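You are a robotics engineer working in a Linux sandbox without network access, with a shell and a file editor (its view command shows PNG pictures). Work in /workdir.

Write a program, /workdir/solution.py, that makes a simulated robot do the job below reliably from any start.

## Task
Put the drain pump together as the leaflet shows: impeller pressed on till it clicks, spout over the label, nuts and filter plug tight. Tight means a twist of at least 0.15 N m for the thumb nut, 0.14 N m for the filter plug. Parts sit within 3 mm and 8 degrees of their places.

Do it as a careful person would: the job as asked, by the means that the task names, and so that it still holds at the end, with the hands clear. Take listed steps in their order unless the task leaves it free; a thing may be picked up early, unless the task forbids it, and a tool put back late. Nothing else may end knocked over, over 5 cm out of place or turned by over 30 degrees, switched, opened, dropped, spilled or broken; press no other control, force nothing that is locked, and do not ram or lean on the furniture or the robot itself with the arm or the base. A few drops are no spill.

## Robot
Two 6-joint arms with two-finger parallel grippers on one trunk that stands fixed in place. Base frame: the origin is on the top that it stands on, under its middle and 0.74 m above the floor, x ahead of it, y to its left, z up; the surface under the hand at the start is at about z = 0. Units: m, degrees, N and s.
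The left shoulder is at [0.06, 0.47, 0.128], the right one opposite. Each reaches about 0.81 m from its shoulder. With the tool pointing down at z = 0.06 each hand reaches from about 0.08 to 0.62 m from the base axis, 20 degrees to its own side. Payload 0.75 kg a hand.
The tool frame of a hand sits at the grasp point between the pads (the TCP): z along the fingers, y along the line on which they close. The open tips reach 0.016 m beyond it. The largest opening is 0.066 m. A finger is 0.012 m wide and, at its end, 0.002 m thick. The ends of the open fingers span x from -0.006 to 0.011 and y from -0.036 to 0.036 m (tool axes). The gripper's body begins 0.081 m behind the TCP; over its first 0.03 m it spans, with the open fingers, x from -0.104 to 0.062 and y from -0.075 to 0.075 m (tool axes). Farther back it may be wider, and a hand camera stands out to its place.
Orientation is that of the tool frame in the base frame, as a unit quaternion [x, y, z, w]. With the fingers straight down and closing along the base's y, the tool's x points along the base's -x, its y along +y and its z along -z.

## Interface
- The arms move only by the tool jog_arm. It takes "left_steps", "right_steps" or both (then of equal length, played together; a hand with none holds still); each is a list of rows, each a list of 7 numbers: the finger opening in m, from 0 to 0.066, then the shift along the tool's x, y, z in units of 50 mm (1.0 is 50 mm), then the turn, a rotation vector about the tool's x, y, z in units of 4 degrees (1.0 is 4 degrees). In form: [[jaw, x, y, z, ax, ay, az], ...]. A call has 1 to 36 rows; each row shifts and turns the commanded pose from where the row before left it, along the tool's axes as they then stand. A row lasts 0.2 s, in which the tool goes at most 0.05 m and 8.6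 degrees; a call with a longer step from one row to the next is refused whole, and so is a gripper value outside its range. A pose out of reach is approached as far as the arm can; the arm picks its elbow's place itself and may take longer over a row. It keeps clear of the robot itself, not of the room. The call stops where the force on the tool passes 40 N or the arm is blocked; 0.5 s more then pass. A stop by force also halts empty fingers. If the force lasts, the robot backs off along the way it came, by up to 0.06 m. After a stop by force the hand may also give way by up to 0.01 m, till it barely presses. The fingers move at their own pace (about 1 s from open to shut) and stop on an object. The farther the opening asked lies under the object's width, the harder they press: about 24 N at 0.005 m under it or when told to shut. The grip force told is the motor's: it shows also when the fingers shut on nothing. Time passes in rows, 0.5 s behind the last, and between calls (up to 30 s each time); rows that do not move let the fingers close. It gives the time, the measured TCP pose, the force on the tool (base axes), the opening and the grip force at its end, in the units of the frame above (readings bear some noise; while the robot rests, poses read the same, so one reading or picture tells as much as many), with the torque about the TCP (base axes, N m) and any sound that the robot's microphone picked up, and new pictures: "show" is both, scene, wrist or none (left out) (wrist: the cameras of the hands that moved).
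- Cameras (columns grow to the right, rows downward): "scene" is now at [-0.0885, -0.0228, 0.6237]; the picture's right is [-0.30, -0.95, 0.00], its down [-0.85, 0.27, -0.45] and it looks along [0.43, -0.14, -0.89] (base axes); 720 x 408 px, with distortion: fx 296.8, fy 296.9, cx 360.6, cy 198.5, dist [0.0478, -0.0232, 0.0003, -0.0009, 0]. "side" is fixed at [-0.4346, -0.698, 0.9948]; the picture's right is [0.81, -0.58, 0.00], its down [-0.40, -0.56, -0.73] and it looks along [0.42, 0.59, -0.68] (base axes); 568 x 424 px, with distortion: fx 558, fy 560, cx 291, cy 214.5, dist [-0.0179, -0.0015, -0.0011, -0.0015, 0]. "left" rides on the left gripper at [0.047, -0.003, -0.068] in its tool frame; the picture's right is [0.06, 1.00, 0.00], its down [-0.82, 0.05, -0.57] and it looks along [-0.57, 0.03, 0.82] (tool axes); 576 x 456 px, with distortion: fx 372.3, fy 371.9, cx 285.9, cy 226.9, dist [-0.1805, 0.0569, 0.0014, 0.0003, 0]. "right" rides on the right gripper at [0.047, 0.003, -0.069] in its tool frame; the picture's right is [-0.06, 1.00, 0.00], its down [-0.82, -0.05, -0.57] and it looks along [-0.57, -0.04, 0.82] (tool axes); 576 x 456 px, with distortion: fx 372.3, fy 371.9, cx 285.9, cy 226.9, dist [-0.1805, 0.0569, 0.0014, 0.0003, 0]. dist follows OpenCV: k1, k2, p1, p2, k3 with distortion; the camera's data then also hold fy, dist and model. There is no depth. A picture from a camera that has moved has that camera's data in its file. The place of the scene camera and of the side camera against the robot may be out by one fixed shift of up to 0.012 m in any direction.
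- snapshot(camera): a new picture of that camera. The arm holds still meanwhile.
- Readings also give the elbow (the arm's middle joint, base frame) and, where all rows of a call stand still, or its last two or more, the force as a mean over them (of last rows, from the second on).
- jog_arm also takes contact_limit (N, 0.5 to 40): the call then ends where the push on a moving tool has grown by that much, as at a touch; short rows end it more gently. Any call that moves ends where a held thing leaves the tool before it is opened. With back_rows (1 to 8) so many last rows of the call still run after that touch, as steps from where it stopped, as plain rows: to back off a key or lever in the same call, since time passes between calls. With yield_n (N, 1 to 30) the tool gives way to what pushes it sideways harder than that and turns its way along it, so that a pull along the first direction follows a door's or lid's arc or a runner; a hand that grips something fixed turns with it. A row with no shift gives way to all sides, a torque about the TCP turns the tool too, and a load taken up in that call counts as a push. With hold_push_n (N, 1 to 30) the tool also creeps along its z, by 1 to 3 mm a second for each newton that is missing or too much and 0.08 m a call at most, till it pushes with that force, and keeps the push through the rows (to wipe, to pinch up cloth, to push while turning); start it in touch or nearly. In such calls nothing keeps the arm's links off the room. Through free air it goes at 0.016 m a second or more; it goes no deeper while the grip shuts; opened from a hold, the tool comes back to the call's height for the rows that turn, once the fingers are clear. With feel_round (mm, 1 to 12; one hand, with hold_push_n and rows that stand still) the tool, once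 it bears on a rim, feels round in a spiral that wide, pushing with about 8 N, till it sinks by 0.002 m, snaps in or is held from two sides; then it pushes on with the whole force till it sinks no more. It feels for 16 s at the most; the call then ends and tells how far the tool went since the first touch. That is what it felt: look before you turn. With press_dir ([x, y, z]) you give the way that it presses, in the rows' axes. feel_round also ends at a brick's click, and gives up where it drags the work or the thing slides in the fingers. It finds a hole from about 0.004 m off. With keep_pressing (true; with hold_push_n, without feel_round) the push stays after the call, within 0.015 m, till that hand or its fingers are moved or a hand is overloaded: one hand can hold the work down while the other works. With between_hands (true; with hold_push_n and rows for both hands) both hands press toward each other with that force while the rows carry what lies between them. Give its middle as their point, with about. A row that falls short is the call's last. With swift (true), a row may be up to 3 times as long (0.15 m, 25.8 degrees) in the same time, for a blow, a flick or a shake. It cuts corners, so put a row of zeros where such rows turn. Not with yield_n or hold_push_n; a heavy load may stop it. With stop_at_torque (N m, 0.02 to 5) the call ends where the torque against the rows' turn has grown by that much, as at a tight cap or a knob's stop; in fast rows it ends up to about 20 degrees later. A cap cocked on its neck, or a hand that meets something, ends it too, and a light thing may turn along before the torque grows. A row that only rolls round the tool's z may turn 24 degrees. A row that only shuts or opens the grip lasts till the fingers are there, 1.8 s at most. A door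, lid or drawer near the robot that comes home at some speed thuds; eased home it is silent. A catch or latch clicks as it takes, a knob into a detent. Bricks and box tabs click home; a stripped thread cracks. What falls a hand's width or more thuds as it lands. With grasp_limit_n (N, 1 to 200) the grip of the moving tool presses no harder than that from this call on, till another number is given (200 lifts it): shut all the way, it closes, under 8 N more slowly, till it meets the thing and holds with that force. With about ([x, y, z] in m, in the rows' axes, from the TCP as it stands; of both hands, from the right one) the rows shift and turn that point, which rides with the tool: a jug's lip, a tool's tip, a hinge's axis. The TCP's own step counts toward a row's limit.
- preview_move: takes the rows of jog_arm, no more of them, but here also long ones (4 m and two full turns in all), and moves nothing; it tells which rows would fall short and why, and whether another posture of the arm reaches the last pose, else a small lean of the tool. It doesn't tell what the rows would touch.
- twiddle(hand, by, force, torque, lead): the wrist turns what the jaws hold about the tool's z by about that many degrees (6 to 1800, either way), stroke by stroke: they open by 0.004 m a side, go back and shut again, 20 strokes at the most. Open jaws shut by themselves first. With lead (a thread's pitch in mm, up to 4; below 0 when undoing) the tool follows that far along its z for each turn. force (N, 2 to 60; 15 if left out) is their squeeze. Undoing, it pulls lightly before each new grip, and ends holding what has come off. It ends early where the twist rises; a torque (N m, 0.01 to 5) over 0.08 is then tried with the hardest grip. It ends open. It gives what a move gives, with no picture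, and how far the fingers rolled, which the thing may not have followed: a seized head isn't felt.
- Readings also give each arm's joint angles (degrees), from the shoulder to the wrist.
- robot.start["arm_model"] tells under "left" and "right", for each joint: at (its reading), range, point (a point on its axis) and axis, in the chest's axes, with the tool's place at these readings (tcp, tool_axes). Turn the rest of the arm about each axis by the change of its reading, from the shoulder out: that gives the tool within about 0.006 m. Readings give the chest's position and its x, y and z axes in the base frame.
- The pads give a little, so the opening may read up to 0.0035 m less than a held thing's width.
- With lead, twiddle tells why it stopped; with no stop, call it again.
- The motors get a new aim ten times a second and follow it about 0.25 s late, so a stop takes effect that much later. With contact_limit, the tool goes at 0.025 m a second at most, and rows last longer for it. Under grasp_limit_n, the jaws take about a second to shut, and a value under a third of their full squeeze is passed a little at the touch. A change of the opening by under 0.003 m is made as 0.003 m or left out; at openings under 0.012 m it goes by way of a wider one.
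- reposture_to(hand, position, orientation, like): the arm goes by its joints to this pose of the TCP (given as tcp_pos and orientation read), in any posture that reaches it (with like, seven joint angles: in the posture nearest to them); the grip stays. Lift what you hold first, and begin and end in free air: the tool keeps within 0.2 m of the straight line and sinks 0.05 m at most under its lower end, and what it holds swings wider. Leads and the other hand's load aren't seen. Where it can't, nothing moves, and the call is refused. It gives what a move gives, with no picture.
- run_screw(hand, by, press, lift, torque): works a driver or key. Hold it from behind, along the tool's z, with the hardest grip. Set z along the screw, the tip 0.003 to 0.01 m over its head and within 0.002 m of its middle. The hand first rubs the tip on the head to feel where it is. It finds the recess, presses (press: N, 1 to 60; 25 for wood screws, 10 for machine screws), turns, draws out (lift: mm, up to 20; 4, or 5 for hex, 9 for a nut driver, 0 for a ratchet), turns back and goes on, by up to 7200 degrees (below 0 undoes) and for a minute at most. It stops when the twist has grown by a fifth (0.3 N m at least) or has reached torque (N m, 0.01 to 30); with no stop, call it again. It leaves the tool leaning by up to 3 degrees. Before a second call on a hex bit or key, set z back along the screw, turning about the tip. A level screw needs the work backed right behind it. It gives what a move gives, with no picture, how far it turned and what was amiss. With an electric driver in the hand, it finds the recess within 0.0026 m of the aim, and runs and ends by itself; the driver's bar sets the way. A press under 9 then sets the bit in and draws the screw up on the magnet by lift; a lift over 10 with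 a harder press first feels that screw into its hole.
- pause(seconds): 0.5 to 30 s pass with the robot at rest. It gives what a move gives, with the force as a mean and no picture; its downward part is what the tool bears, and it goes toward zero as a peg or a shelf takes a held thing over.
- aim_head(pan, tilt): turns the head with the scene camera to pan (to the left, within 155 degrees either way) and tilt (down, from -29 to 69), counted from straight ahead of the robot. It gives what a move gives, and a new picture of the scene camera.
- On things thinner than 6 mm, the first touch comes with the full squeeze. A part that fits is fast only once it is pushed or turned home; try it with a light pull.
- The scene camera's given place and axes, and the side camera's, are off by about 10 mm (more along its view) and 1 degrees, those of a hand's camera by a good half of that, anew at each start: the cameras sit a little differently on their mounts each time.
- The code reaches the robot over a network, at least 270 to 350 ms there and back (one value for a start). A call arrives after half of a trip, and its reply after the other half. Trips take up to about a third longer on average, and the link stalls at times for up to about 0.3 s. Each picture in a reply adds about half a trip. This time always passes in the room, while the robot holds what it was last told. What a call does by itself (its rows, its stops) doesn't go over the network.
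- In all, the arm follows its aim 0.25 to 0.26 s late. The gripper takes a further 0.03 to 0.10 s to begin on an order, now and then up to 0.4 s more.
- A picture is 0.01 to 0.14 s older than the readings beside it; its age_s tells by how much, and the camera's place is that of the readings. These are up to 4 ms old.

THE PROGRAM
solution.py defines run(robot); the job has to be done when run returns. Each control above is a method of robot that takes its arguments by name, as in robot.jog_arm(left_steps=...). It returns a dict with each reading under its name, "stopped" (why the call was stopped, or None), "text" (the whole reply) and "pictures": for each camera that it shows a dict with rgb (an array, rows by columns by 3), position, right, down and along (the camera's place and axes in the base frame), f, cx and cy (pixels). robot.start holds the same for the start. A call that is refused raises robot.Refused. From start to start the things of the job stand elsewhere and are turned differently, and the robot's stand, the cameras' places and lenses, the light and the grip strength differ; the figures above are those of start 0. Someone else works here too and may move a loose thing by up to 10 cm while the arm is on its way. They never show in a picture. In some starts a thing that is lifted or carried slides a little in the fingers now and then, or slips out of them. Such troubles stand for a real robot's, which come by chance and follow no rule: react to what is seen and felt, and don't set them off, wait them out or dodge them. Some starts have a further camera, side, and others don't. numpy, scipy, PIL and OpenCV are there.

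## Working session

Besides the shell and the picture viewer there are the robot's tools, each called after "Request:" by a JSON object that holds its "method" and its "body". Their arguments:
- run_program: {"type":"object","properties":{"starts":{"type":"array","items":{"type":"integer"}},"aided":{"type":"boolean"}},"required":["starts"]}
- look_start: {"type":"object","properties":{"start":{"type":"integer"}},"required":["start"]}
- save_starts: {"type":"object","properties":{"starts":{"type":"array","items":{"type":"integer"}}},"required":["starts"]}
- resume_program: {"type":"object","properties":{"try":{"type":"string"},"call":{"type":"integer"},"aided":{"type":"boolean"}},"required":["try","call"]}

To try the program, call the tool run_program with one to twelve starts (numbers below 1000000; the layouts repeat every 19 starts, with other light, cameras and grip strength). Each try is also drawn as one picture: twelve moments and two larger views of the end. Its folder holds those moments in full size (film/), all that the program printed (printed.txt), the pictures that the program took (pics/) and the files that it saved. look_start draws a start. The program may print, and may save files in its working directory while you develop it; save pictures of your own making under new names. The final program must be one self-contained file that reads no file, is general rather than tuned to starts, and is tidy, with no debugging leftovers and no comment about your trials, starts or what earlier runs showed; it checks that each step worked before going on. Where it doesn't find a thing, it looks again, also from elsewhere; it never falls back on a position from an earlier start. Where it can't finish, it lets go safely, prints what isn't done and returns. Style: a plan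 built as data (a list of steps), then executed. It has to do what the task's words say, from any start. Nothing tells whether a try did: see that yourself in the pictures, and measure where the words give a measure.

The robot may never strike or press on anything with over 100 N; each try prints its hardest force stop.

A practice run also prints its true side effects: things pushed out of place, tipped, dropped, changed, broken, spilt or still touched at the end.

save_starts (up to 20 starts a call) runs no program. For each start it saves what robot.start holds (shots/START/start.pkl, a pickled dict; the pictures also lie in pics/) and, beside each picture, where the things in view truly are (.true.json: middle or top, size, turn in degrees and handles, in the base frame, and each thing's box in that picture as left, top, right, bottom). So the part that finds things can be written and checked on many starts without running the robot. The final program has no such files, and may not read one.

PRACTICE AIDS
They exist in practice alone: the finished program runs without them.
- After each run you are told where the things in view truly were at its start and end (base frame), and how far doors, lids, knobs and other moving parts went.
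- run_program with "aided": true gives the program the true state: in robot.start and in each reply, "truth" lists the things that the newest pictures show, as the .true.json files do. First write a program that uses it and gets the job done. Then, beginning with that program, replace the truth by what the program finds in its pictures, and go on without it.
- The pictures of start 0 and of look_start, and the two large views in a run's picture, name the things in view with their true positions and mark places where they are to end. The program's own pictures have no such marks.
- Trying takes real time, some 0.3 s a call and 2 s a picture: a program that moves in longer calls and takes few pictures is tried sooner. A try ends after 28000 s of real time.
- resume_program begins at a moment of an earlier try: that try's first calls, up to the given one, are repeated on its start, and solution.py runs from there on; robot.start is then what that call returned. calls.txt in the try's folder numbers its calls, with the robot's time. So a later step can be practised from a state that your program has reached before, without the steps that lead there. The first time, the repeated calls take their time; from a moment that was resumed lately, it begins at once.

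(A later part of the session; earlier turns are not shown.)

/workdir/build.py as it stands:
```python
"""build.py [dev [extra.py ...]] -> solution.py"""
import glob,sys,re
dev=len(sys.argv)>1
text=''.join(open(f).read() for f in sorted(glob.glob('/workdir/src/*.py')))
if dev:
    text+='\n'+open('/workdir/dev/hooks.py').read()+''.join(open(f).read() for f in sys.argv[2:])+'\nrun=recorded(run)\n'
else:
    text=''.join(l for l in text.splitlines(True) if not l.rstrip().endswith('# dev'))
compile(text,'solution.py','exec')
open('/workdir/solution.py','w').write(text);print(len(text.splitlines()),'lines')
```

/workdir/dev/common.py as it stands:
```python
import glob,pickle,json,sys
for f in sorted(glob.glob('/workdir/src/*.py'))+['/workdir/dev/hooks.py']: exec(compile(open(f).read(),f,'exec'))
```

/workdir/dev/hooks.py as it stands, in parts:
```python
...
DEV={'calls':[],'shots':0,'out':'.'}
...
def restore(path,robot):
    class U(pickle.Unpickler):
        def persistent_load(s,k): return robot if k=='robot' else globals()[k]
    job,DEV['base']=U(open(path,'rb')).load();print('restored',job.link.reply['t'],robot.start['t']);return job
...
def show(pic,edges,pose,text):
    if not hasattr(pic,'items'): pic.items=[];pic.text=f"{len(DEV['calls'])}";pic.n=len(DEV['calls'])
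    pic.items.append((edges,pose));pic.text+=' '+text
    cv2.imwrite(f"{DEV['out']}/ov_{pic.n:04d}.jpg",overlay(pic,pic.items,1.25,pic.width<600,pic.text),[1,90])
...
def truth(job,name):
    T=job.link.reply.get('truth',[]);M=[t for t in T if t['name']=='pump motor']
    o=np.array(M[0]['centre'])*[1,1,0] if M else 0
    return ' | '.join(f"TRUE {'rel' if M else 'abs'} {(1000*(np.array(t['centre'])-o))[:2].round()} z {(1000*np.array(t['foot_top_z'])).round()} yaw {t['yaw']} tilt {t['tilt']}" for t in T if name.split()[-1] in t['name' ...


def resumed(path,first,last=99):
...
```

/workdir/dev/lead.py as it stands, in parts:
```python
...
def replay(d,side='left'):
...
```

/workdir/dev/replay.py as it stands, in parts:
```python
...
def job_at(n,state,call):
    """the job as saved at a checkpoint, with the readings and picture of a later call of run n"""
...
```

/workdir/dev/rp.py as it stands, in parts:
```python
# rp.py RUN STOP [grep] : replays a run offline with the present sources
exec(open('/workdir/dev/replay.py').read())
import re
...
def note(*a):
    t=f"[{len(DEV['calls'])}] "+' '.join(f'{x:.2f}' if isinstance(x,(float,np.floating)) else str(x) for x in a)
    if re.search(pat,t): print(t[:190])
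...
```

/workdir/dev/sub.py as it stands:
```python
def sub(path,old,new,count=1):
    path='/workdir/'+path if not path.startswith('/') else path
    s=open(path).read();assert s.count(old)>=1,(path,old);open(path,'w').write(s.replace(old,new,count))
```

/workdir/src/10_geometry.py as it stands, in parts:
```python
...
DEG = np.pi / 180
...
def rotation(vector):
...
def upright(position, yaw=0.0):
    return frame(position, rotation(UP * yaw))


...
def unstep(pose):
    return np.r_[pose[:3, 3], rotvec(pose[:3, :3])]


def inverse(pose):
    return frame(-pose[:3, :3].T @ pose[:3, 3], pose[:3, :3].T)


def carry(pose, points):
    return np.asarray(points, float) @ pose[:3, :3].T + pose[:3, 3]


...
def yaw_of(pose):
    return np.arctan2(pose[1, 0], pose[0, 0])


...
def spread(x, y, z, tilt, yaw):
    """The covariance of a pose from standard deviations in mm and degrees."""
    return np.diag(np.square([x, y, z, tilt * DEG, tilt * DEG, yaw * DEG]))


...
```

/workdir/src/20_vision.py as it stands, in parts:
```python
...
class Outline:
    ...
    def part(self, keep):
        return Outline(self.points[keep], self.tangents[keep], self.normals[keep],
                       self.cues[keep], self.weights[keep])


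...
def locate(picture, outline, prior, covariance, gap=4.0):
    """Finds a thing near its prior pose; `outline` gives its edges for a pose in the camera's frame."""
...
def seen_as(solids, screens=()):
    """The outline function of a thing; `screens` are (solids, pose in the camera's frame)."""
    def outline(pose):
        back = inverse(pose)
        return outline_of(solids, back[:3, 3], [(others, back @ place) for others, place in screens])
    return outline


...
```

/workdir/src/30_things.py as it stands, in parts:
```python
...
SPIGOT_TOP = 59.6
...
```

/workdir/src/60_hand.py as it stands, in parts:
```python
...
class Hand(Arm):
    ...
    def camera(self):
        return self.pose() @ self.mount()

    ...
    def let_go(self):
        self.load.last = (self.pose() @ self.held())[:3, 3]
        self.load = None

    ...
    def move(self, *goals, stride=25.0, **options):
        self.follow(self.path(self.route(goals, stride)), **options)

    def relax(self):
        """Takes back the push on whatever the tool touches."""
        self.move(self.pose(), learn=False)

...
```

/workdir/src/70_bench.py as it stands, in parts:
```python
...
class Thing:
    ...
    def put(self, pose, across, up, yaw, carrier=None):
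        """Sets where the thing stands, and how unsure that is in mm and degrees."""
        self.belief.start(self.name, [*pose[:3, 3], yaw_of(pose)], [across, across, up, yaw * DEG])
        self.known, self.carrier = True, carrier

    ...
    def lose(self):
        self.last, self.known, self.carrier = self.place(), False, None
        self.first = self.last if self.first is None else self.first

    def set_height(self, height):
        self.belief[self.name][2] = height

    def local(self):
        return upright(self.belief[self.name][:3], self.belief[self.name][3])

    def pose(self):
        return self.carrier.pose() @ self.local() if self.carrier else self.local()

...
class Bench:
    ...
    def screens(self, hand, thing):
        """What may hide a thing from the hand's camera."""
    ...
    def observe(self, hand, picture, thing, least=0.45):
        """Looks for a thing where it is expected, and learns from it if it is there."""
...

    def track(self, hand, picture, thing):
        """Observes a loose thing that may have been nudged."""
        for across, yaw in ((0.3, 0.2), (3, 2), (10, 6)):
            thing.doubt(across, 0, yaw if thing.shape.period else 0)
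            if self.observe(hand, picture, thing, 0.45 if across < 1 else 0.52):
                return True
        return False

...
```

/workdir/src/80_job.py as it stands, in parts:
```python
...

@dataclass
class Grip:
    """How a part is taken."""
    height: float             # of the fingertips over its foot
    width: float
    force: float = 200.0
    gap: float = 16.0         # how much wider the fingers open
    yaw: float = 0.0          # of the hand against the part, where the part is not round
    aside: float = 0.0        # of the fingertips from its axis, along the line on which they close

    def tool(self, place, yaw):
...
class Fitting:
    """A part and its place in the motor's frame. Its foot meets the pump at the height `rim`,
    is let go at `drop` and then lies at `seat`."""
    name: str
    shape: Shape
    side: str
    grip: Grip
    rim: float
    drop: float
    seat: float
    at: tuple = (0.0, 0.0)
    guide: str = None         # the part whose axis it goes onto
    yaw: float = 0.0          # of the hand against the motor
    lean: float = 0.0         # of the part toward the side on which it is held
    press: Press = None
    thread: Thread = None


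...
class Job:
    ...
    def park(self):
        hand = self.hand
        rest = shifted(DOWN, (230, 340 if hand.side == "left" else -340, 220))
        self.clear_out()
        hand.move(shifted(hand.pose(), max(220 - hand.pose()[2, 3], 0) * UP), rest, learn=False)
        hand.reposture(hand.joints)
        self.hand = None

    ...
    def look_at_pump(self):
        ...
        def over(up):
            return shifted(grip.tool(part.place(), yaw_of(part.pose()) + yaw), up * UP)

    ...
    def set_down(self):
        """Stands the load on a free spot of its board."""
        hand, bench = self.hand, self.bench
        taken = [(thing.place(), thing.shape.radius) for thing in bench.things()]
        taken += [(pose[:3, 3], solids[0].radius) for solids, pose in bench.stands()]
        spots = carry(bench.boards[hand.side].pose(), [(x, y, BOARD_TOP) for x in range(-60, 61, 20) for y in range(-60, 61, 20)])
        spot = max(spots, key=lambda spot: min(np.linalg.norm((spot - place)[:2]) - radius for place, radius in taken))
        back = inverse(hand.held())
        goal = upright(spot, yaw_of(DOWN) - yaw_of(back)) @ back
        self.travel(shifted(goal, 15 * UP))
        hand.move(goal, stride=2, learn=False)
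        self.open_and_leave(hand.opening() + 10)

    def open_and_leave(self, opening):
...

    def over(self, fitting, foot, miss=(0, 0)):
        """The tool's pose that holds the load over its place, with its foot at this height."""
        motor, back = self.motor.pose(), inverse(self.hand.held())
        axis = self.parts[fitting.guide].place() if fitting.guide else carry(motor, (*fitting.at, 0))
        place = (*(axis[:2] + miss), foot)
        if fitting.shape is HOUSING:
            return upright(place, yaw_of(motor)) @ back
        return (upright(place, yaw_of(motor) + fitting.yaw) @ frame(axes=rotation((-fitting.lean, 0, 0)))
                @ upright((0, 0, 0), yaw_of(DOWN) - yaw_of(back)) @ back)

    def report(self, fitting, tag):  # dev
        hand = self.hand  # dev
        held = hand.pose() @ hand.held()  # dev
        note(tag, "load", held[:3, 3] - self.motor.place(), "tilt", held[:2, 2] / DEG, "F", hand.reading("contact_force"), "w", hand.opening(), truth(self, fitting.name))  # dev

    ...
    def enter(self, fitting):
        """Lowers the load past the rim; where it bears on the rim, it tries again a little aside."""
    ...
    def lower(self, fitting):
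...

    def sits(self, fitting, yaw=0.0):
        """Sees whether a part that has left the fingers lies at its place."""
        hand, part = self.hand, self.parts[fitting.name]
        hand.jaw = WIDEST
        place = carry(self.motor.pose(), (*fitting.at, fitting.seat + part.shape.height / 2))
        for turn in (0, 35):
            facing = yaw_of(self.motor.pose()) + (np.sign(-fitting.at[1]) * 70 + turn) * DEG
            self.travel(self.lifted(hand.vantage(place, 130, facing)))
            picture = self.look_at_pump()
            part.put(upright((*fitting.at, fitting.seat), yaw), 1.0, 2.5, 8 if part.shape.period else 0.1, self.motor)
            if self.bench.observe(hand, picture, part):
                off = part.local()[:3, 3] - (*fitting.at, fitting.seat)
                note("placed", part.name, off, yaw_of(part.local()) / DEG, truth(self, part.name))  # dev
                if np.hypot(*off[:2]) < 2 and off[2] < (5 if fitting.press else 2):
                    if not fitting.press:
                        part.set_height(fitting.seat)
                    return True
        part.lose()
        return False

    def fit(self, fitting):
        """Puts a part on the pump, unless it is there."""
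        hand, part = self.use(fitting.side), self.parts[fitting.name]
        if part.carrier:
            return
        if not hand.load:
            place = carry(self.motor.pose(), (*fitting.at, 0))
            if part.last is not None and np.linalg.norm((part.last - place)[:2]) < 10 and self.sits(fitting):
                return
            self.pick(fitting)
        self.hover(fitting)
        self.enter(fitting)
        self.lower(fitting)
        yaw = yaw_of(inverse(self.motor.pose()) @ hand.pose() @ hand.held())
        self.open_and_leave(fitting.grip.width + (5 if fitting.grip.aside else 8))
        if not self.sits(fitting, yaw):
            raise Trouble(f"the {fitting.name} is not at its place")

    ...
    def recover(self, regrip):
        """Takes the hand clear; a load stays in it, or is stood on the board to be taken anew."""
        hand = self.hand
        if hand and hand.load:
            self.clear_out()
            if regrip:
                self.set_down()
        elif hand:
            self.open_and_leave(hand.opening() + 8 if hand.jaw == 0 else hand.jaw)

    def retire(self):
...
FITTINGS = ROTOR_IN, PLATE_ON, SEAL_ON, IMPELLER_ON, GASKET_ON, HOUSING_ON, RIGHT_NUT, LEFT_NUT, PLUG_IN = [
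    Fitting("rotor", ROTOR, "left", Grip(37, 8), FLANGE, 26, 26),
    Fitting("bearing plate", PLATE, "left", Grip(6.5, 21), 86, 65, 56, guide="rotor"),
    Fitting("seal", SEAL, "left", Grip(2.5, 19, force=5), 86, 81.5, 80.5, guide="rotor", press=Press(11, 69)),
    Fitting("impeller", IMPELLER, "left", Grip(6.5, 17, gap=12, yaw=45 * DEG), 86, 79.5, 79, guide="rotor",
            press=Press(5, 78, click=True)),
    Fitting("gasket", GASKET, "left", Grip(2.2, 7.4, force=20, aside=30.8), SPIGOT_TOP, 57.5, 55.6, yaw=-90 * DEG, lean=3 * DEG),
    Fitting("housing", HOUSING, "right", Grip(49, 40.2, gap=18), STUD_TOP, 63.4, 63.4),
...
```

```bash
cd /workdir && sed -n 62,106p runs/028_start7/log.txt | cut -c1-200; ls runs/028_start7/ | grep ov_ | tr '\n' ' ' | cut -c1-700
```

```text
[80] === step 2 call 80 t 135.80
[83] see left board q 0.93 seen 0.88 d [ 0.37  0.15  0.73  0.11 -0.06  0.16] 
[83] see bearing plate q 0.82 seen 1.00 d [ 0.48 -0.04 -0.17  0.21  0.11 -0.  ] 
[83] see seal q 0.86 seen 1.00 d [ 0.24  0.17 -2.49 -0.28  0.42 -0.01] 
[83] see impeller q 0.77 seen 1.00 d [-0.11  0.05  0.15  0.08 -0.02  0.13] 
[83] see gasket q 0.92 seen 1.00 d [ 0.1  -0.13  0.06  0.01  0.17  0.01] 
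[83] pick bearing plate [134.49 260.1   11.02] yaw -0.19 TRUE rel [-63. 260.] z [11. 24.] yaw -90.0 tilt 0
[86] see left board q 0.95 seen 0.28 d [-0.63  0.42 -0.51  0.02  0.13 -0.23] 
[86] see bearing plate q 0.87 seen 1.00 d [-0.55 -0.54  0.39  0.01 -0.03 -0.05] 
[89] see left board q 0.95 seen 0.25 d [-0.05  0.02 -0.03 -0.01  0.03 -0.15] 
[89] see bearing plate q 0.85 seen 0.99 d [-0.45  0.03  0.29  0.02 -0.16 -0.06] 
[95] approach 3 [ 0.05  0.74 -0.13]
[97] see left board q 0.95 seen 0.25 d [-0.16 -0.01 -0.18 -0.03  0.04  0.03] 
[97] see bearing plate q 0.87 seen 0.93 d [-0.35 -0.07  0.21 -0.   -0.12 -0.04] 
[101] approach 2 [-0.16  0.31  1.12]
[102] grip 20.90 30.10 [ 3.62 -0.17 22.99]
[104] held bearing plate q 0.91 0.90 score 0.91 0.90
[104]    slip [ 0.04  0.   -0.01  0.   -0.01  0.15] guise [-0.01  0.    0.   -0.01 -0.26 -0.  ]  
[107] held bearing plate q 0.77 0.77 score 0.77 0.77
[107]    slip [ 0.07 -0.   -0.04  0.   -0.01  0.25] guise [-0.01 -0.    0.02 -0.03 -0.2  -0.  ]  
[110] see motor q 0.83 seen 0.47 d [ 0.16  0.14  0.11  0.08 -0.08  0.09] 
[110] held bearing plate q 0.78 0.80 score 0.78 0.80
[110]    slip [ 0.11 -0.   -0.11  0.   -0.01  0.23] guise [-0.01 -0.    0.05 -0.01 -0.31 -0.  ]  
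[112] approach 1 [ 0.62  0.31 -1.31]
[114] see motor q 0.80 seen 0.44 d [-0.25  0.05 -0.13  0.02 -0.07  0.  ] 
[114] held bearing plate q 0.79 0.79 score 0.79 0.79
[114]    slip [ 0.13 -0.   -0.14  0.   -0.01  0.2 ] guise [-0.02 -0.    0.06  0.01 -0.36 -0.  ]  
[114] hover load [ 0.19  0.69 96.73] tilt [0.09 0.  ] F [-0.5, -0.1, 0.9] w 20.90 TRUE rel [1. 1.] z [ 96. 109.] yaw -95.0 tilt 0
[116] approach 1 [ 0.87  0.12 -1.07]
[118] see motor q 0.76 seen 0.41 d [-0.02 -0.22  0.04  0.   -0.04  0.03] 
[118] held bearing plate q 0.79 0.79 score 0.79 0.79
[118]    slip [ 0.14  0.   -0.17 -0.   -0.01  0.14] guise [-0.02 -0.    0.08  0.03 -0.39 -0.  ]  
[118] hover load [ 0.2   0.77 87.96] tilt [ 0.17 -0.09] F [0.0, 0.7, 2.4] w 20.90 TRUE rel [1. 1.] z [ 87. 100.] yaw -95.0 tilt 0
[128] approach 5 [0.8  0.08 0.33]
[131] see motor q 0.60 seen 0.39 d [-0.66  0.19  0.22  0.14  0.08 -0.12] 
[131] held bearing plate q 0.81 0.81 score 0.81 0.81
[131]    slip [ 0.15  0.   -0.19 -0.   -0.01  0.15] guise [-0.02  0.    0.08  0.04 -0.44 -0.  ]  
[131] enter load [-0.5  -0.61 81.32] tilt [-0.15  0.01] F [0.9, -0.4, 1.8] w 20.90 TRUE rel [ 0. -1.] z [81. 94.] yaw -95.0 tilt 0
[132] lower 0 load [-0.42  0.11 64.64] tilt [-0.01 -0.06] F [0.3, -1.3, 1.1] w 20.90 TRUE rel [0. 0.] z [64. 77.] yaw -95.0 tilt 0
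[138] see motor q 0.67 seen 0.92 d [ 0.39 -0.14  0.04 -0.12  0.23  0.02] 
[138] see bearing plate q 0.53 seen 1.00 d [-0.19  0.06  2.63  0.18  0.09  0.01] 
[138] placed bearing plate [-0.07  0.07  2.37] 0.36 TRUE rel [0. 0.] z [55. 75.] yaw -96.0 tilt 7
[141] see motor q 0.56 seen 0.82 d [ 0.03  0.32 -0.07  0.16  0.02  0.13] 
[141] see bearing plate q 0.54 seen 1.00 d [-0.37 -0.19  2.5   0.24  0.17 -0.  ] 
[141] placed bearing plate [-0.26 -0.09  2.19] 0.36 TRUE rel [0. 0.] z [55. 75.] yaw -96.0 tilt 7
ov_0009.jpg ov_0012.jpg ov_0015.jpg ov_0018.jpg ov_0021.jpg ov_0024.jpg ov_0036.jpg ov_0045.jpg ov_0048.jpg ov_0051.jpg ov_0055.jpg ov_0061.jpg ov_0072.jpg ov_0080.jpg ov_0083.jpg ov_0086.jpg ov_0089.jpg ov_0097.jpg ov_0104.jpg ov_0107.jpg ov_0110.jpg ov_0114.jpg ov_0118.jpg ov_0131.jpg ov_0138.jpg ov_0141.jpg ov_0147.jpg ov_0150.jpg ov_0153.jpg ov_0156.jpg ov_0159.jpg ov_0162.jpg ov_0174.jpg ov_0179.jpg ov_0182.jpg ov_0185.jpg ov_0189.jpg ov_0193.jpg ov_0200.jpg ov_0207.jpg ov_0210.jpg ov_0216.jpg ov_0219.jpg ov_0222.jpg ov_0225.jpg ov_0229.jpg ov_0234.jpg ov_0237.jpg ov_0240.jpg ov_0244.jpg ov_0248.jpg ov_0253.jpg ov_0259.jpg ov_0262.jpg ov_0288.jpg ov_0291.jpg ov_0294.jpg ov_0298.jpg ov_0
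```

```bash
cd /workdir && cat ov.py; python3 ov.py 028_start7 -2 131 138 141 207
```

```text
import sys,cv2,numpy as np,glob
# ov.py run cols n1 n2 ... (crop to the middle unless cols is negative)
d=glob.glob(f"/workdir/runs/{sys.argv[1]}" if "_" in sys.argv[1] else f"/workdir/runs/{int(sys.argv[1]):03d}_*")[0];cols=int(sys.argv[2]);ims=[]
for n in sys.argv[3:]:
    im=cv2.imread(f'{d}/ov_{int(n):04d}.jpg')
    if cols>0: top=im[:22,:440].copy();im=im[130:570,140:580].copy();im[:22]=top
    ims.append(im)
cols=abs(cols);h=max(i.shape[0] for i in ims);w=max(i.shape[1] for i in ims)
W=np.zeros((h*((len(ims)+cols-1)//cols),w*cols,3),np.uint8)
for k,i in enumerate(ims): W[k//cols*h:k//cols*h+i.shape[0],k%cols*w:k%cols*w+i.shape[1]]=i
cv2.imwrite('/workdir/pics/m.png',W)
```

View /workdir/pics/m.png

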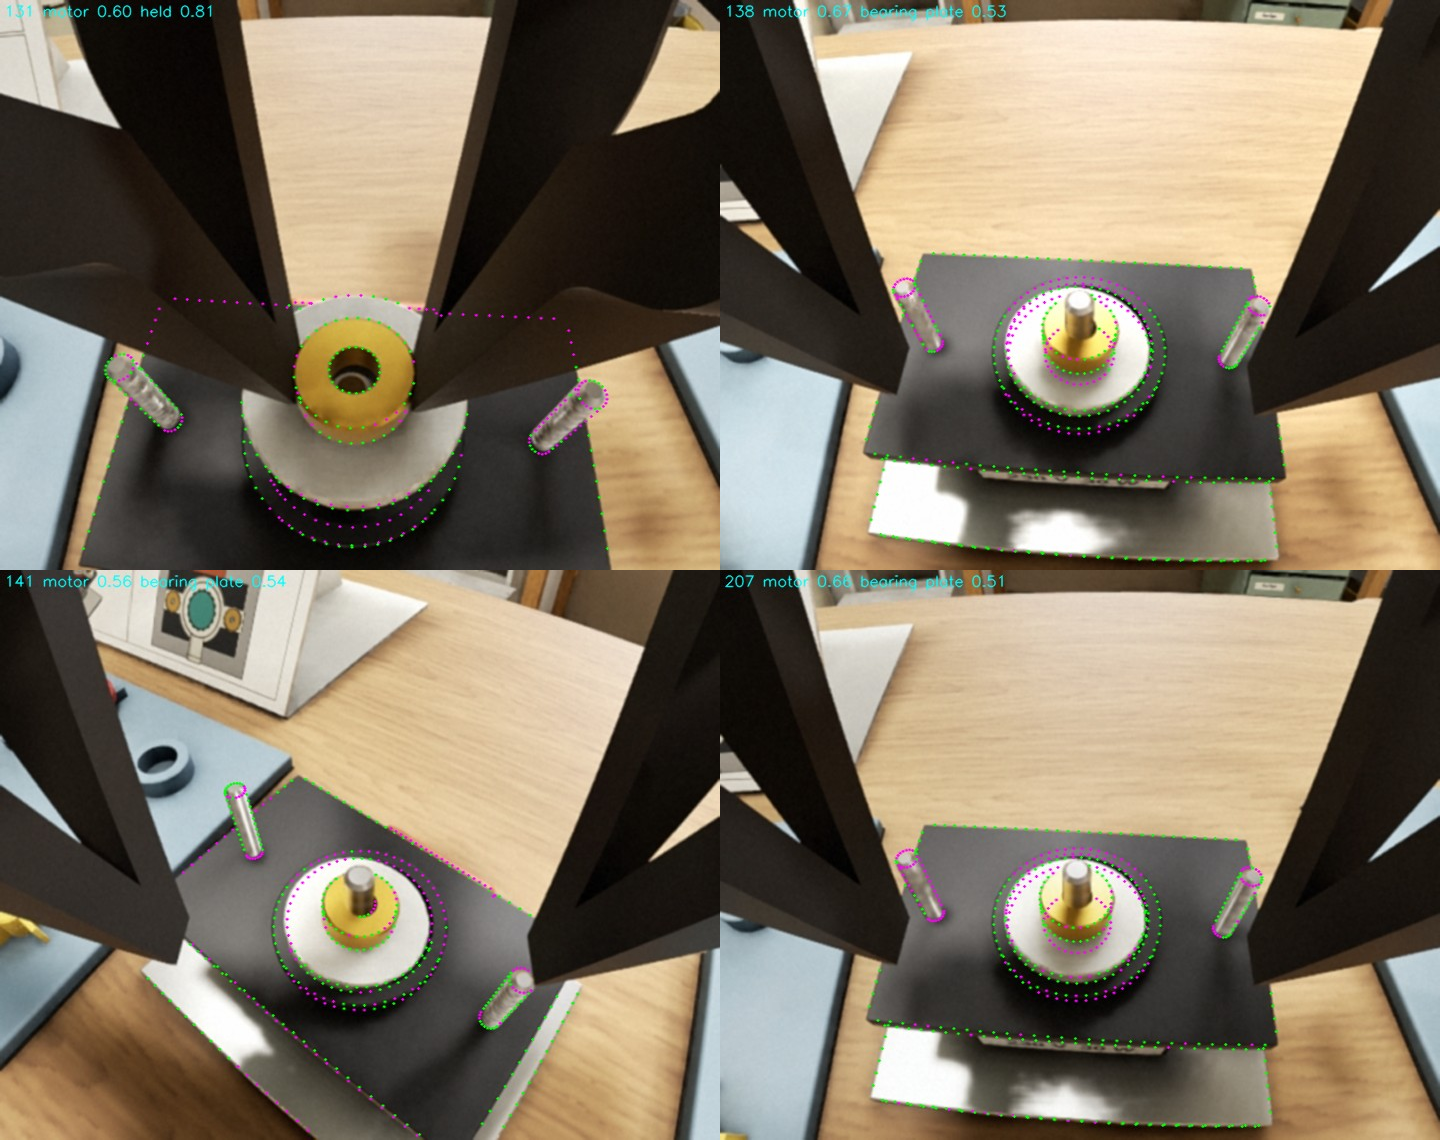

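```bash
cd /workdir && sed -n 278,343p runs/028_start7/log.txt | grep -v "see left board" | cut -c1-190
```

```text
[360] === step 5 call 360 t 546.30
[363] see gasket q 0.93 seen 1.00 d [-0.   -0.23 -0.26 -0.04  0.17 -0.  ] 
[363] pick gasket [234.71 243.45  17.53] yaw -0.23 TRUE rel [ 37. 245.] z [19. 25.] yaw -90.0 tilt 0
[366] see gasket q 0.89 seen 0.69 d [-0.34 -0.55 -0.08  0.02 -0.   -0.05] 
[369] see gasket q 0.87 seen 0.64 d [-0.7   0.12 -0.68  0.08 -0.06 -0.11] 
[371] approach 1 [ 0.51 -0.49  1.08]
[373] see gasket q 0.71 seen 0.62 d [ 0.3  -0.18  0.43  0.01 -0.06 -0.03] 
[379] approach 3 [ 0.21  0.65 -0.09]
[380] grip 6.90 23.60 [  2.87 -30.99  16.72]
[382] held gasket q 0.82 0.83 score 0.73 0.73
[382]    slip [ 0.19  0.07  0.07  0.03 -0.02  0.64] guise [-0.02  0.05 -0.03 -0.43 -0.17 -0.  ]  
[385] held gasket q 0.71 0.64 score 0.63 0.57
[385]    slip [ 0.2   0.05  0.12  0.03 -0.02  0.66] guise [-0.02  0.03 -0.05 -0.53 -0.24 -0.  ]  
[388] see motor q 0.72 seen 0.39 d [-0.16 -0.79 -0.38 -0.07  0.01  0.  ] 
[388] held gasket q 0.67 0.64 score 0.59 0.57
[388]    slip [ 0.18  0.08  0.12  0.04 -0.01  0.78] guise [-0.02  0.05 -0.05 -0.64 -0.14 -0.  ]  
[390] approach 1 [ 0.57  0.4  -0.78]
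[392] see motor q 0.68 seen 0.35 d [-0.17 -0.    0.04  0.    0.06  0.13] 
[392] held gasket q 0.69 0.72 score 0.61 0.64
[392]    slip [ 0.14  0.09  0.06  0.04 -0.01  0.92] guise [-0.02  0.06 -0.03 -0.59 -0.11 -0.  ]  
[392] hover load [ 0.49  0.52 71.21] tilt [ 3.07 -0.31] F [3.0, -8.2, 0.4] w 6.90 TRUE rel [1. 0.] z [69. 80.] yaw 174.0 tilt 3
[398] approach 3 [0.41 0.06 0.62]
[400] see motor q 0.60 seen 0.32 d [-0.27  0.1   0.39 -0.08  0.08 -0.06] 
[400] held gasket q 0.79 0.83 score 0.68 0.72
[400]    slip [ 0.14  0.1   0.05  0.03 -0.    0.94] guise [-0.02  0.06 -0.02 -0.47 -0.04 -0.  ]  
[400] hover load [ 0.68 -0.   62.34] tilt [ 2.94 -0.49] F [-0.1, 0.1, 1.3] w 6.90 TRUE rel [1. 0.] z [61. 72.] yaw 174.0 tilt 3
[410] approach 5 [-0.51 -0.49  0.18]
[413] see motor q 0.61 seen 0.33 d [-0.   -0.18 -0.21 -0.07  0.05  0.02] 
[413] held gasket q 0.79 0.84 score 0.68 0.72
[413]    slip [ 0.14  0.11  0.05  0.03 -0.    0.97] guise [-0.02  0.06 -0.02 -0.41 -0.01 -0.  ]  
[413] enter load [-0.73 -0.   61.1 ] tilt [ 3.03 -0.33] F [0.6, -1.2, 14.6] w 6.90 TRUE rel [-1.  0.] z [59. 70.] yaw 174.0 tilt 3
[423] approach 5 [ 0.26 -0.44  0.74]
[426] see motor q 0.65 seen 0.32 d [-0.04 -0.23 -0.14  0.05  0.04  0.04] 
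[426] held gasket q 0.81 0.85 score 0.69 0.73
[426]    slip [ 0.14  0.12  0.06  0.02 -0.01  0.97] guise [-0.03  0.07 -0.02 -0.34  0.03 -0.  ]  
[426] enter load [ 0.91 -1.88 61.09] tilt [2.87 0.23] F [0.6, 0.4, 9.5] w 6.90 TRUE rel [ 1. -2.] z [60. 69.] yaw 174.0 tilt 3
[436] approach 5 [ 0.81 -0.1  -0.01]
[439] see motor q 0.66 seen 0.30 d [-0.15 -0.08 -0.07  0.08  0.04  0.04] 
[439] held gasket q 0.77 0.85 score 0.67 0.73
[439]    slip [ 0.15  0.12  0.06  0.01 -0.01  0.97] guise [-0.03  0.07 -0.03 -0.29  0.05 -0.  ]  
[439] enter load [ 1.03 -1.55 60.88] tilt [2.54 0.11] F [1.3, -1.2, 13.2] w 6.90 TRUE rel [ 1. -2.] z [60. 69.] yaw 174.0 tilt 2
[445] approach 3 [-0.17 -0.39  1.25]
[448] see motor q 0.62 seen 0.32 d [-0.1   0.07  0.39 -0.14  0.07 -0.03] 
[448] held gasket q 0.77 0.84 score 0.67 0.72
[448]    slip [ 0.16  0.13  0.07  0.   -0.    0.97] guise [-0.04  0.07 -0.03 -0.25  0.09 -0.  ]  
[448] enter load [ 0.4   0.13 60.75] tilt [ 2.97 -0.1 ] F [-0.4, 2.7, 12.9] w 6.90 TRUE rel [0. 0.] z [60. 69.] yaw 174.0 tilt 3
[456] approach 4 [-0.39  0.24  0.2 ]
[459] see motor q 0.56 seen 0.33 d [-0.25 -0.14  0.77 -0.09  0.15  0.02] 
[459] held gasket q 0.75 0.84 score 0.66 0.72
[459]    slip [ 0.17  0.13  0.07 -0.   -0.    0.97] guise [-0.04  0.07 -0.03 -0.22  0.13 -0.  ]  
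[459] enter load [-0.9   0.16 60.05] tilt [ 2.85 -0.36] F [0.0, -0.1, 12.7] w 6.90 TRUE rel [-1.  0.] z [59. 69.] yaw 174.0 tilt 3
[469] approach 5 [ 1.59 -0.79  2.52]
[472] see motor q 0.64 seen 0.34 d [-0.16 -0.01 -0.15  0.02  0.08 -0.01] 
[472] held gasket q 0.72 0.83 score 0.58 0.70
[472]    slip [0.25 0.13 0.05 0.   0.01 0.82] guise [-0.04  0.07 -0.02 -0.24  0.21 -0.  ]  
[472] enter load [ 2.05 -0.89 57.32] tilt [ 2.88 -0.11] F [2.9, -3.5, 11.3] w 6.90 TRUE rel [ 2. -1.] z [56. 69.] yaw 174.0 tilt 5
[478] see motor q 0.63 seen 0.89 d [-0.35  0.47  0.21 -0.08  0.1   0.15] 
[478] see gasket q 0.47 seen 1.00 d [ 0.7   1.67  2.09 -0.02  0.1   0.01] 
[478] placed gasket [ 1.53 -0.68  2.18] -90.77 TRUE rel [ 3. -2.] z [55. 69.] yaw 175.0 tilt 5
[481] see motor q 0.62 seen 0.79 d [-0.08  0.32 -0.25  0.09  0.04  0.23] 
[481] see gasket q 0.50 seen 1.00 d [ 0.61  2.12  2.25 -0.36  0.13 -0.  ] 
[481] placed gasket [ 1.95 -0.6   2.28] -90.77 TRUE rel [ 3. -2.] z [55. 69.] yaw 175.0 tilt 5
```

```bash
cd /workdir
cat > /tmp/d2.py <<'E'
exec(open('/workdir/dev/replay.py').read())
for st,call,name,seat in ((2,138,'bearing plate',56),(2,141,'bearing plate',56),(2,207,'bearing plate',56),(2,216,'bearing plate',56),(5,478,'gasket',55.6),(5,481,'gasket',55.6),(5,523,'gasket',55.6)):
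    job,p=job_at('028_start7',f'/workdir/runs/028_start7/state_{st}.pkl',call)
    hand=job.hand;job.bench.track(hand,p,job.motor);part=job.parts[name];part.lose()
    part.put(upright((0,0,seat)),.5,.5,.1,job.motor)
    prior=inverse(hand.camera())@part.pose();o=seen_as(part.shape.solids,job.bench.screens(hand,part))
    out=[]
    for cov in (spread(.7,.7,.7,.7,.1),spread(2,2,2.5,5,.1)):
        m=locate(p,o,prior,cov);out.append(f'q {m.quality:.2f} {unstep(inverse(prior)@m.pose)/[1,1,1,DEG,DEG,DEG]}')
    print(call,name,*out)
E
python3 /tmp/d2.py 2>&1 | grep -v restored
```

```text
138 bearing plate q 0.52 [0.28 0.16 0.75 0.97 0.95 0.  ] q 0.84 [-1.33  0.55  3.35  4.63  4.05  0.  ]
141 bearing plate q 0.56 [0.09 0.26 0.71 0.95 0.58 0.  ] q 0.85 [-1.29  0.13  3.61  4.88  4.45  0.  ]
207 bearing plate q 0.47 [0.51 0.46 0.69 0.4  1.11 0.  ] q 0.81 [-1.37  0.53  3.56  2.94  5.46 -0.  ]
216 bearing plate q 0.50 [-0.87  0.46  1.1   0.22 -0.61 -0.  ] q 0.83 [-1.32  0.54  3.59  2.87  5.49  0.  ]
478 gasket q 0.70 [ 2.27 -0.84  1.97  1.33  2.93  0.  ] q 0.81 [ 1.83 -0.87  2.8   1.74  4.75  0.  ]
481 gasket q 0.65 [ 2.08 -0.77  2.23  0.91  2.43  0.  ] q 0.79 [ 1.7  -1.03  3.02  1.59  4.65 -0.  ]
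523 gasket q 0.60 [ 2.46 -0.74  1.99  1.34  2.71 -0.  ] q 0.77 [ 1.38 -0.92  3.19  1.85  5.6   0.  ]
```

```bash
cd /workdir && python3 - <<'E'
exec(open('/workdir/dev/sub.py').read())
J='src/80_job.py'
sub(J,'''@dataclass
class Thread:''','''@dataclass
class Hook:
    """How a close-fitting disc or ring gets past the spigot's rim: tilted, its low edge first, then sideways."""
    tilt: float
    start: float              # its offset toward the low side as it goes down
    end: float                # and when that edge is drawn against the spigot


@dataclass
class Thread:''')
sub(J,'''    press: Press = None
''','''    hook: Hook = None
    press: Press = None
''')
sub(J,'''    def over(self, fitting, foot, miss=(0, 0)):''','''    def over(self, fitting, foot, miss=(0, 0), tilt=0.0):''')
sub(J,'''rotation((-fitting.lean, 0, 0)))''','''rotation((-fitting.lean, tilt, 0)))''')
sub(J,'''    def sits(self, fitting, yaw=0.0):''','''    def hook_in(self, fitting):
        hand, hook = self.hand, fitting.hook
        low_side = upright((0, 0, 0), yaw_of(self.motor.pose()) + fitting.yaw)[:2, 0]
        floor = fitting.seat + fitting.shape.radius * np.sin(hook.tilt)
        for up, offset, stride in ((5, hook.start, 3), (-0.5, hook.start, 1), (-0.5, hook.end, 0.7)):
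            hand.move(self.over(fitting, floor + up, offset * low_side + DEV.get('miss', 0), hook.tilt), stride=stride, learn=False)
            self.report(fitting, "hook")  # dev
            if up > 0:
                self.look_at_pump()

    def sits(self, fitting, yaw=0.0):''')
sub(J,'''        self.enter(fitting)
        self.lower(fitting)
        yaw =''','''        if fitting.drop < fitting.rim:
            self.enter(fitting)
            self.lower(fitting)
        if fitting.hook:
            self.hook_in(fitting)
        else:
            hand.relax()
        yaw =''')
sub(J,'''        hand = self.hand
        hand.relax()
        if hand.load:
            hand.let_go()''','''        hand = self.hand
        if hand.load:
            hand.let_go()''')
sub(J,'''        hand.move(goal, stride=2, learn=False)
''','''        hand.move(goal, stride=2, learn=False)
        hand.relax()
''')
sub(J,'''        elif hand:
            self.open_and''','''        elif hand:
            hand.relax()
            self.open_and''')
sub(J,'''86, 65, 56, guide="rotor"),''','''86, 65, 56, guide="rotor", hook=Hook(5 * DEG, -0.5, 2.5)),''')
sub(J,'''Grip(2.2, 7.4, force=20, aside=30.8), SPIGOT_TOP, 57.5, 55.6, yaw=-90 * DEG, lean=3 * DEG),''','''Grip(1.8, 7.4, force=20, aside=30.8), 63, 63, 55.6, yaw=-90 * DEG, lean=3 * DEG,
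            hook=Hook(8 * DEG, 2.0, -3.0)),''')
sub(J,'''            part.put(upright((*fitting.at, fitting.seat), yaw), 1.0, 2.5, 8 if part.shape.period else 0.1, self.motor)
            if self.bench.observe(hand, picture, part):
                off = part.local()[:3, 3] - (*fitting.at, fitting.seat)
                note("placed", part.name, off, yaw_of(part.local()) / DEG, truth(self, part.name))  # dev
                if np.hypot(*off[:2]) < 2 and off[2] < (5 if fitting.press else 2):
                    if not fitting.press:
                        part.set_height(fitting.seat)
                    return True
''','''            part.put(upright((*fitting.at, fitting.seat), yaw), 1.0, 2.5, 8 if part.shape.period else 0.1, self.motor)
            off = self.bench.askew(hand, picture, part)
            note("placed", part.name, off if off is None else off / [1, 1, 1, DEG, DEG, DEG], truth(self, part.name))  # dev
            if off is not None and np.hypot(*off[:2]) < 2.5 and off[2] < (5 if fitting.press else 2):
                self.bench.observe(hand, picture, part)
                if not fitting.press:
                    part.set_height(fitting.seat)
                return True
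''')
sub('src/70_bench.py','''    def track(self, hand, picture, thing):''','''    def askew(self, hand, picture, thing):
        """How a thing lies shifted and tilted against its expected pose; None if it is not there."""
        prior, outline = inverse(hand.camera()) @ thing.pose(), seen_as(thing.shape.solids, self.screens(hand, thing))
        match = locate(picture, outline, prior, spread(2, 2, 2.5, 4, 8 if thing.shape.period else 0.1))
        show(picture, outline(match.pose), match.pose, f"askew {match.quality:.2f}")  # dev
        note("askew", thing.name, "q", match.quality, "seen", match.seen)  # dev
        return unstep(inverse(prior) @ match.pose) if match.quality > 0.45 and match.seen > 0.12 else None

    def track(self, hand, picture, thing):''')
E
cat > dev/e8.py <<'E'

def run(robot):
    job=restore('/workdir/runs/028_start7/state_2.pkl',robot);job.fittings=FITTINGS
    for miss in ((0,0),(0,1),(0,-1),(1,0),(-1,0),(1,1.5),(-1,-1.5)):
        DEV['miss']=np.array(miss,float);note('=== miss',miss)
        try: job.fit(PLATE_ON)
        except Trouble as t: note('TROUBLE',t);job.recover(False)
        part=job.parts['bearing plate']
        if part.known: part.lose()
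        part.last=None
        part.put(upright(carry(job.motor.pose(),(0,0,56.5))),1,1,.1)
E
python3 build.py dev dev/e8.py
```

```text
1755 lines
```

Request:
{"method": "resume_program", "body": {"try": "028_start7", "call": 80, "aided": true}}

```text
start 7: the program ran to its end; ended at 836 s after 448 calls; force stops 0; side effects: none; picture: runs/029_start7/film.png
truly, at the start (base frame, m): pump motor middle [0.193, 0.0, 0.044], turned -96.0 degrees; rotor middle [0.23, 0.15, 0.041], turned -90.0 degrees; bearing plate middle [0.13, 0.26, 0.018], turned -90.0 degrees; shaft seal middle [0.13, 0.2, 0.016], turned -90.0 degrees; gasket ring middle [0.23, 0.245, 0.022], turned -90.0 degrees; pump housing middle [0.244, -0.261, 0.044], turned -86.0 degrees; impeller middle [0.13, 0.14, 0.018], turned -90.0 degrees; thumb nut middle [0.141, -0.248, 0.019], turned 4.0 degrees; thumb nut middle [0.145, -0.303, 0.019], turned 4.0 degrees; filter plug middle [0.141, -0.183, 0.036], turned 4.0 degrees; pump leaflet middle [0.407, 0.34, 0.133], turned -90.0 degrees; rotor board middle [0.18, 0.2, 0.012], turned -90.0 degrees; housing board middle [0.195, -0.235, 0.021], turned -86.0 degrees
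truly, at the end (base frame, m): pump motor middle [0.193, 0.0, 0.044], turned -96.0 degrees; rotor middle [0.192, 0.0, 0.056], turned -90.0 degrees; bearing plate middle [0.193, 0.0, 0.063], turned -124.0 degrees; shaft seal middle [0.13, 0.2, 0.016], turned -90.0 degrees; gasket ring middle [0.23, 0.245, 0.022], turned -90.0 degrees; pump housing middle [0.244, -0.261, 0.044], turned -86.0 degrees; impeller middle [0.13, 0.14, 0.018], turned -90.0 degrees; thumb nut middle [0.141, -0.248, 0.019], turned 4.0 degrees; thumb nut middle [0.145, -0.303, 0.019], turned 4.0 degrees; filter plug middle [0.141, -0.183, 0.036], turned 4.0 degrees; rotor board middle [0.18, 0.2, 0.012], turned -90.0 degrees; housing board middle [0.195, -0.235, 0.021], turned -86.0 degrees; pump leaflet middle [0.407, 0.34, 0.133], turned -90.0 degrees
restored 135.8 136.1
```

```bash
cd /workdir && grep "===\|TROUBLE\|placed\|hook\|askew\|stopped" runs/029_start7/log.txt | cut -c1-160
```

```text
[0] === miss (0, 0)
[45] hook load [-1.46 -0.2  62.85] tilt [ 5.28 -0.42] F [-2.2, 6.3, -1.8] w 20.90 TRUE rel [-1.  0.] z [60. 77.] yaw -96.0 tilt 5
[48] hook load [-0.79  0.39 58.6 ] tilt [ 4.84 -0.27] F [2.0, -4.0, 12.2] w 20.90 TRUE rel [0. 0.] z [56. 74.] yaw -96.0 tilt 7
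[49] hook load [ 0.27 -0.16 58.79] tilt [ 5.05 -0.43] F [-2.4, 6.2, 0.2] w 20.90 TRUE rel [1. 0.] z [56. 75.] yaw -96.0 tilt 7
[54] askew bearing plate q 0.81 seen 1.00
[54] placed bearing plate [-0.53  0.29  0.52 -0.36 -0.51 -0.  ] TRUE rel [0. 1.] z [56. 69.] yaw -96.0 tilt 0
[54] === miss (0, 1)
[109] hook load [-2.19  0.99 62.7 ] tilt [ 4.75 -0.28] F [-1.7, 5.3, -1.0] w 20.70 TRUE rel [-1.  1.] z [60. 77.] yaw -102.0 tilt 5
[112] hook load [-1.46  0.22 60.02] tilt [4.78 0.1 ] F [-0.6, 0.2, 4.4] w 20.70 TRUE rel [-1.  0.] z [57. 75.] yaw -102.0 tilt 6
[113] hook load [ 0.27  0.52 58.92] tilt [ 5.06 -0.15] F [-3.5, 6.0, 0.7] w 20.70 TRUE rel [1. 1.] z [56. 74.] yaw -102.0 tilt 6
[118] askew bearing plate q 0.83 seen 1.00
[118] placed bearing plate [-0.43  0.46  0.64 -0.14 -0.26 -0.  ] TRUE rel [0. 1.] z [56. 69.] yaw -102.0 tilt 0
[118] === miss (0, -1)
[177] hook load [-1.53 -0.32 60.95] tilt [ 4.88 -0.71] F [-1.5, 5.9, -0.9] w 20.30 TRUE rel [-1.  0.] z [58. 75.] yaw -109.0 tilt 5
[180] hook load [-1.49 -0.33 60.34] tilt [ 5.01 -0.71] F [-0.4, 2.7, 4.6] w 20.30 TRUE rel [-1.  0.] z [58. 75.] yaw -109.0 tilt 5
[181] hook load [-0.25 -0.79 58.45] tilt [ 5.17 -0.68] F [-1.8, 1.4, 5.8] w 20.30 TRUE rel [ 1. -1.] z [56. 73.] yaw -109.0 tilt 5
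[186] askew bearing plate q 0.82 seen 1.00
[186] placed bearing plate [-0.49 -0.19  0.43  0.43 -0.66  0.  ] TRUE rel [0. 0.] z [56. 69.] yaw -111.0 tilt 0
[186] === miss (1, 0)
[245] hook load [ 0.12  0.74 62.77] tilt [ 4.96 -0.65] F [-1.7, 3.0, -0.1] w 19.50 TRUE rel [1. 1.] z [60. 78.] yaw -118.0 tilt 5
[248] hook load [-0.53  1.06 58.74] tilt [ 5.13 -0.66] F [0.2, -2.2, 2.4] w 19.50 TRUE rel [1. 1.] z [55. 74.] yaw -118.0 tilt 5
[249] hook load [ 0.13  0.17 58.59] tilt [ 5.14 -0.61] F [-4.4, 5.9, 0.6] w 19.50 TRUE rel [1. 0.] z [55. 74.] yaw -118.0 tilt 5
[254] askew bearing plate q 0.85 seen 1.00
[254] placed bearing plate [-0.34 -0.22  0.73  0.16 -0.3  -0.  ] TRUE rel [0. 0.] z [56. 69.] yaw -118.0 tilt 0
[254] === miss (-1, 0)
[311] hook load [-2.27  0.74 61.85] tilt [ 5.12 -0.68] F [-2.2, 6.1, -1.5] w 19.70 TRUE rel [-1.  1.] z [59. 77.] yaw -122.0 tilt 5
[314] hook load [-1.12 -0.17 60.17] tilt [ 4.83 -0.51] F [0.7, -0.1, 4.0] w 19.70 TRUE rel [0. 0.] z [57. 75.] yaw -121.0 tilt 5
[315] hook load [-0.7  -0.15 59.02] tilt [ 5.04 -0.55] F [-1.5, 1.5, 3.6] w 19.70 TRUE rel [0. 0.] z [55. 75.] yaw -121.0 tilt 7
[320] askew bearing plate q 0.78 seen 1.00
[320] placed bearing plate [-0.66 -0.11  0.25  0.13 -1.13  0.  ] TRUE rel [-1.  0.] z [56. 69.] yaw -120.0 tilt 0
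[320] === miss (1, 1.5)
[369] hook load [-0.08  2.53 63.23] tilt [ 4.9  -0.62] F [-2.6, 5.5, -0.9] w 20.00 TRUE rel [1. 3.] z [60. 78.] yaw -125.0 tilt 5
[372] hook load [-0.82  1.15 61.1 ] tilt [ 5.05 -0.32] F [-0.7, -0.6, 4.1] w 19.70 TRUE rel [1. 1.] z [60. 74.] yaw -122.0 tilt 2
[373] hook load [-0.76 -0.15 60.52] tilt [ 5.31 -0.42] F [-5.8, 7.8, 2.3] w 19.70 TRUE rel [1. 0.] z [59. 74.] yaw -121.0 tilt 3
[378] askew bearing plate q 0.81 seen 1.00
[378] placed bearing plate [-0.59 -0.28  0.76  0.31 -0.54 -0.  ] TRUE rel [0. 0.] z [56. 69.] yaw -120.0 tilt 0
[378] === miss (-1, -1.5)
[439] hook load [-1.39 -0.49 62.94] tilt [ 4.73 -0.7 ] F [-2.7, 6.3, -0.8] w 20.00 TRUE rel [-1.  0.] z [60. 78.] yaw -126.0 tilt 5
[442] hook load [-1.65 -0.97 60.46] tilt [ 4.94 -0.41] F [1.7, -0.8, 9.7] w 20.00 TRUE rel [-1.  0.] z [56. 76.] yaw -124.0 tilt 7
[443] hook load [ 0.07 -0.43 60.09] tilt [ 5.14 -0.33] F [-1.9, 3.4, 1.6] w 20.00 TRUE rel [1. 0.] z [56. 76.] yaw -124.0 tilt 7
[448] askew bearing plate q 0.79 seen 1.00
[448] placed bearing plate [-0.62 -0.17  0.23  0.22 -1.05 -0.  ] TRUE rel [0. 0.] z [56. 69.] yaw -124.0 tilt 0
```

```bash
cd /workdir && cat > dev/r.py <<'E'
import sys,subprocess
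# r.py RUN FIRST [LAST] [python statement] : builds a resuming solution and tells the call to resume at
run,first=sys.argv[1],int(sys.argv[2]);last=sys.argv[3] if len(sys.argv)>3 else 99
open('/tmp/extra.py','w').write(f"\n{sys.argv[4] if len(sys.argv)>4 else ''}\nrun=resumed('{run}',{first},{last})\n")
subprocess.run(['python3','/workdir/build.py','dev','/tmp/extra.py'])
print([l for l in open(f'/workdir/runs/{run}/log.txt') if f'=== step {first} ' in l])
E
python3 dev/r.py 028_start7 5 6
```

```text
1747 lines
['[360] === step 5 call 360 t 546.30\n']
```

Request:
{"method": "resume_program", "body": {"try": "028_start7", "call": 360, "aided": true}}

```text
start 7: the program ran to its end; ended at 763 s after 130 calls; force stops 0; side effects: none; picture: runs/030_start7/film.png
truly, at the start (base frame, m): pump motor middle [0.193, 0.0, 0.044], turned -96.0 degrees; rotor middle [0.23, 0.15, 0.041], turned -90.0 degrees; bearing plate middle [0.13, 0.26, 0.018], turned -90.0 degrees; shaft seal middle [0.13, 0.2, 0.016], turned -90.0 degrees; gasket ring middle [0.23, 0.245, 0.022], turned -90.0 degrees; pump housing middle [0.244, -0.261, 0.044], turned -86.0 degrees; impeller middle [0.13, 0.14, 0.018], turned -90.0 degrees; thumb nut middle [0.141, -0.248, 0.019], turned 4.0 degrees; thumb nut middle [0.145, -0.303, 0.019], turned 4.0 degrees; filter plug middle [0.141, -0.183, 0.036], turned 4.0 degrees; pump leaflet middle [0.407, 0.34, 0.133], turned -90.0 degrees; rotor board middle [0.18, 0.2, 0.012], turned -90.0 degrees; housing board middle [0.195, -0.235, 0.021], turned -86.0 degrees
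truly, at the end (base frame, m): pump motor middle [0.193, 0.0, 0.044], turned -96.0 degrees; rotor middle [0.193, 0.0, 0.056], turned -97.0 degrees; bearing plate middle [0.193, 0.0, 0.063], turned -101.0 degrees; shaft seal middle [0.193, 0.001, 0.074], turned -98.0 degrees; gasket ring middle [0.193, 0.001, 0.059], turned 175.0 degrees; pump housing middle [0.183, 0.002, 0.095], turned -95.0 degrees; impeller middle [0.193, 0.0, 0.085], turned -141.0 degrees; thumb nut middle [0.141, -0.248, 0.019], turned 4.0 degrees; thumb nut middle [0.145, -0.303, 0.019], turned 4.0 degrees; filter plug middle [0.141, -0.183, 0.036], turned 4.0 degrees; pump leaflet middle [0.407, 0.34, 0.133], turned -90.0 degrees; rotor board middle [0.18, 0.2, 0.012], turned -90.0 degrees; housing board middle [0.195, -0.235, 0.021], turned -86.0 degrees
restored 546.3 546.3
```

```bash
cd /workdir && grep "===\|TROUBLE\|placed\|hook\|askew\|stopped\|grip\|enter\|lower\|search" runs/030_start7/log.txt | cut -c1-170
```

```text
[24] grip 6.90 22.30 [  3.17 -30.91  16.4 ]
[49] hook load [-1.42 -1.69 63.7 ] tilt [ 2.6  -8.26] F [-2.9, 8.0, -0.6] w 6.90 TRUE rel [-1. -3.] z [57. 78.] yaw 175.0 tilt 9
[52] hook load [-0.55 -2.18 62.22] tilt [ 2.45 -8.24] F [1.4, -4.2, 6.2] w 6.90 TRUE rel [-1. -3.] z [56. 76.] yaw 175.0 tilt 9
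[53] hook load [ 0.    1.27 62.33] tilt [ 2.44 -8.  ] F [2.3, -10.1, 0.8] w 6.90 TRUE rel [0. 1.] z [56. 76.] yaw 175.0 tilt 9
[58] askew gasket q 0.79 seen 1.00
[58] placed gasket [-0.97 -0.17 -0.01 -0.32 -0.07 -0.  ] TRUE rel [0. 1.] z [56. 62.] yaw 175.0 tilt 0
[58] === step 6 call 418 t 639.00
[73] search housing ['0.80@[ 252. -262.]', '0.17@[ 129. -203.]', '0.16@[ 126. -292.]', '0.15@[155. -98.]']
[73] search housing ['0.80@[ 252. -262.]', '0.77@[ 252. -262.]', '0.54@[ 252. -262.]', '0.52@[ 252. -262.]']
[73] search right nut ['0.70@[ 141. -303.]', '0.82@[ 138. -248.]', '0.23@[ 180. -349.]', '0.16@[  85. -295.]']
[73] search left nut ['0.71@[ 141. -303.]', '0.23@[ 180. -349.]', '0.16@[  84. -295.]']
[73] search filter plug ['0.66@[ 139. -183.]', '0.18@[ 120. -300.]', '0.18@[ 117. -271.]', '0.15@[ 112. -177.]']
[96] grip 40.00 30.10 [ 4.36  0.51 64.19]
[123] enter load [-0.29  0.21 80.14] tilt [ 0.06 -0.03] F [0.5, -0.4, 1.6] w 40.00 TRUE rel [-11.   1.] z [ 79. 146.] yaw -95.0 tilt 0
[124] lower 0 load [ 0.09  0.7  63.45] tilt [0.06 0.09] F [0.6, 1.1, 1.7] w 40.00 TRUE rel [-10.   2.] z [ 62. 129.] yaw -95.0 tilt 0
[130] askew housing q 0.58 seen 0.95
[130] placed housing [-0.08  1.26 -1.15 -0.27  0.33  0.46] TRUE rel [-10.   2.] z [ 62. 128.] yaw -95.0 tilt 0
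[130] === step 7 call 490 t 762.80
```

```bash
cd /workdir && tail -2 runs/030_start7/calls.txt | cut -c1-150; python3 dev/r.py 030_start7 7 9
```

```text
489 762.8 s pause
490 763.1 s snapshot
1747 lines
['[130] === step 7 call 490 t 762.80\n']
```

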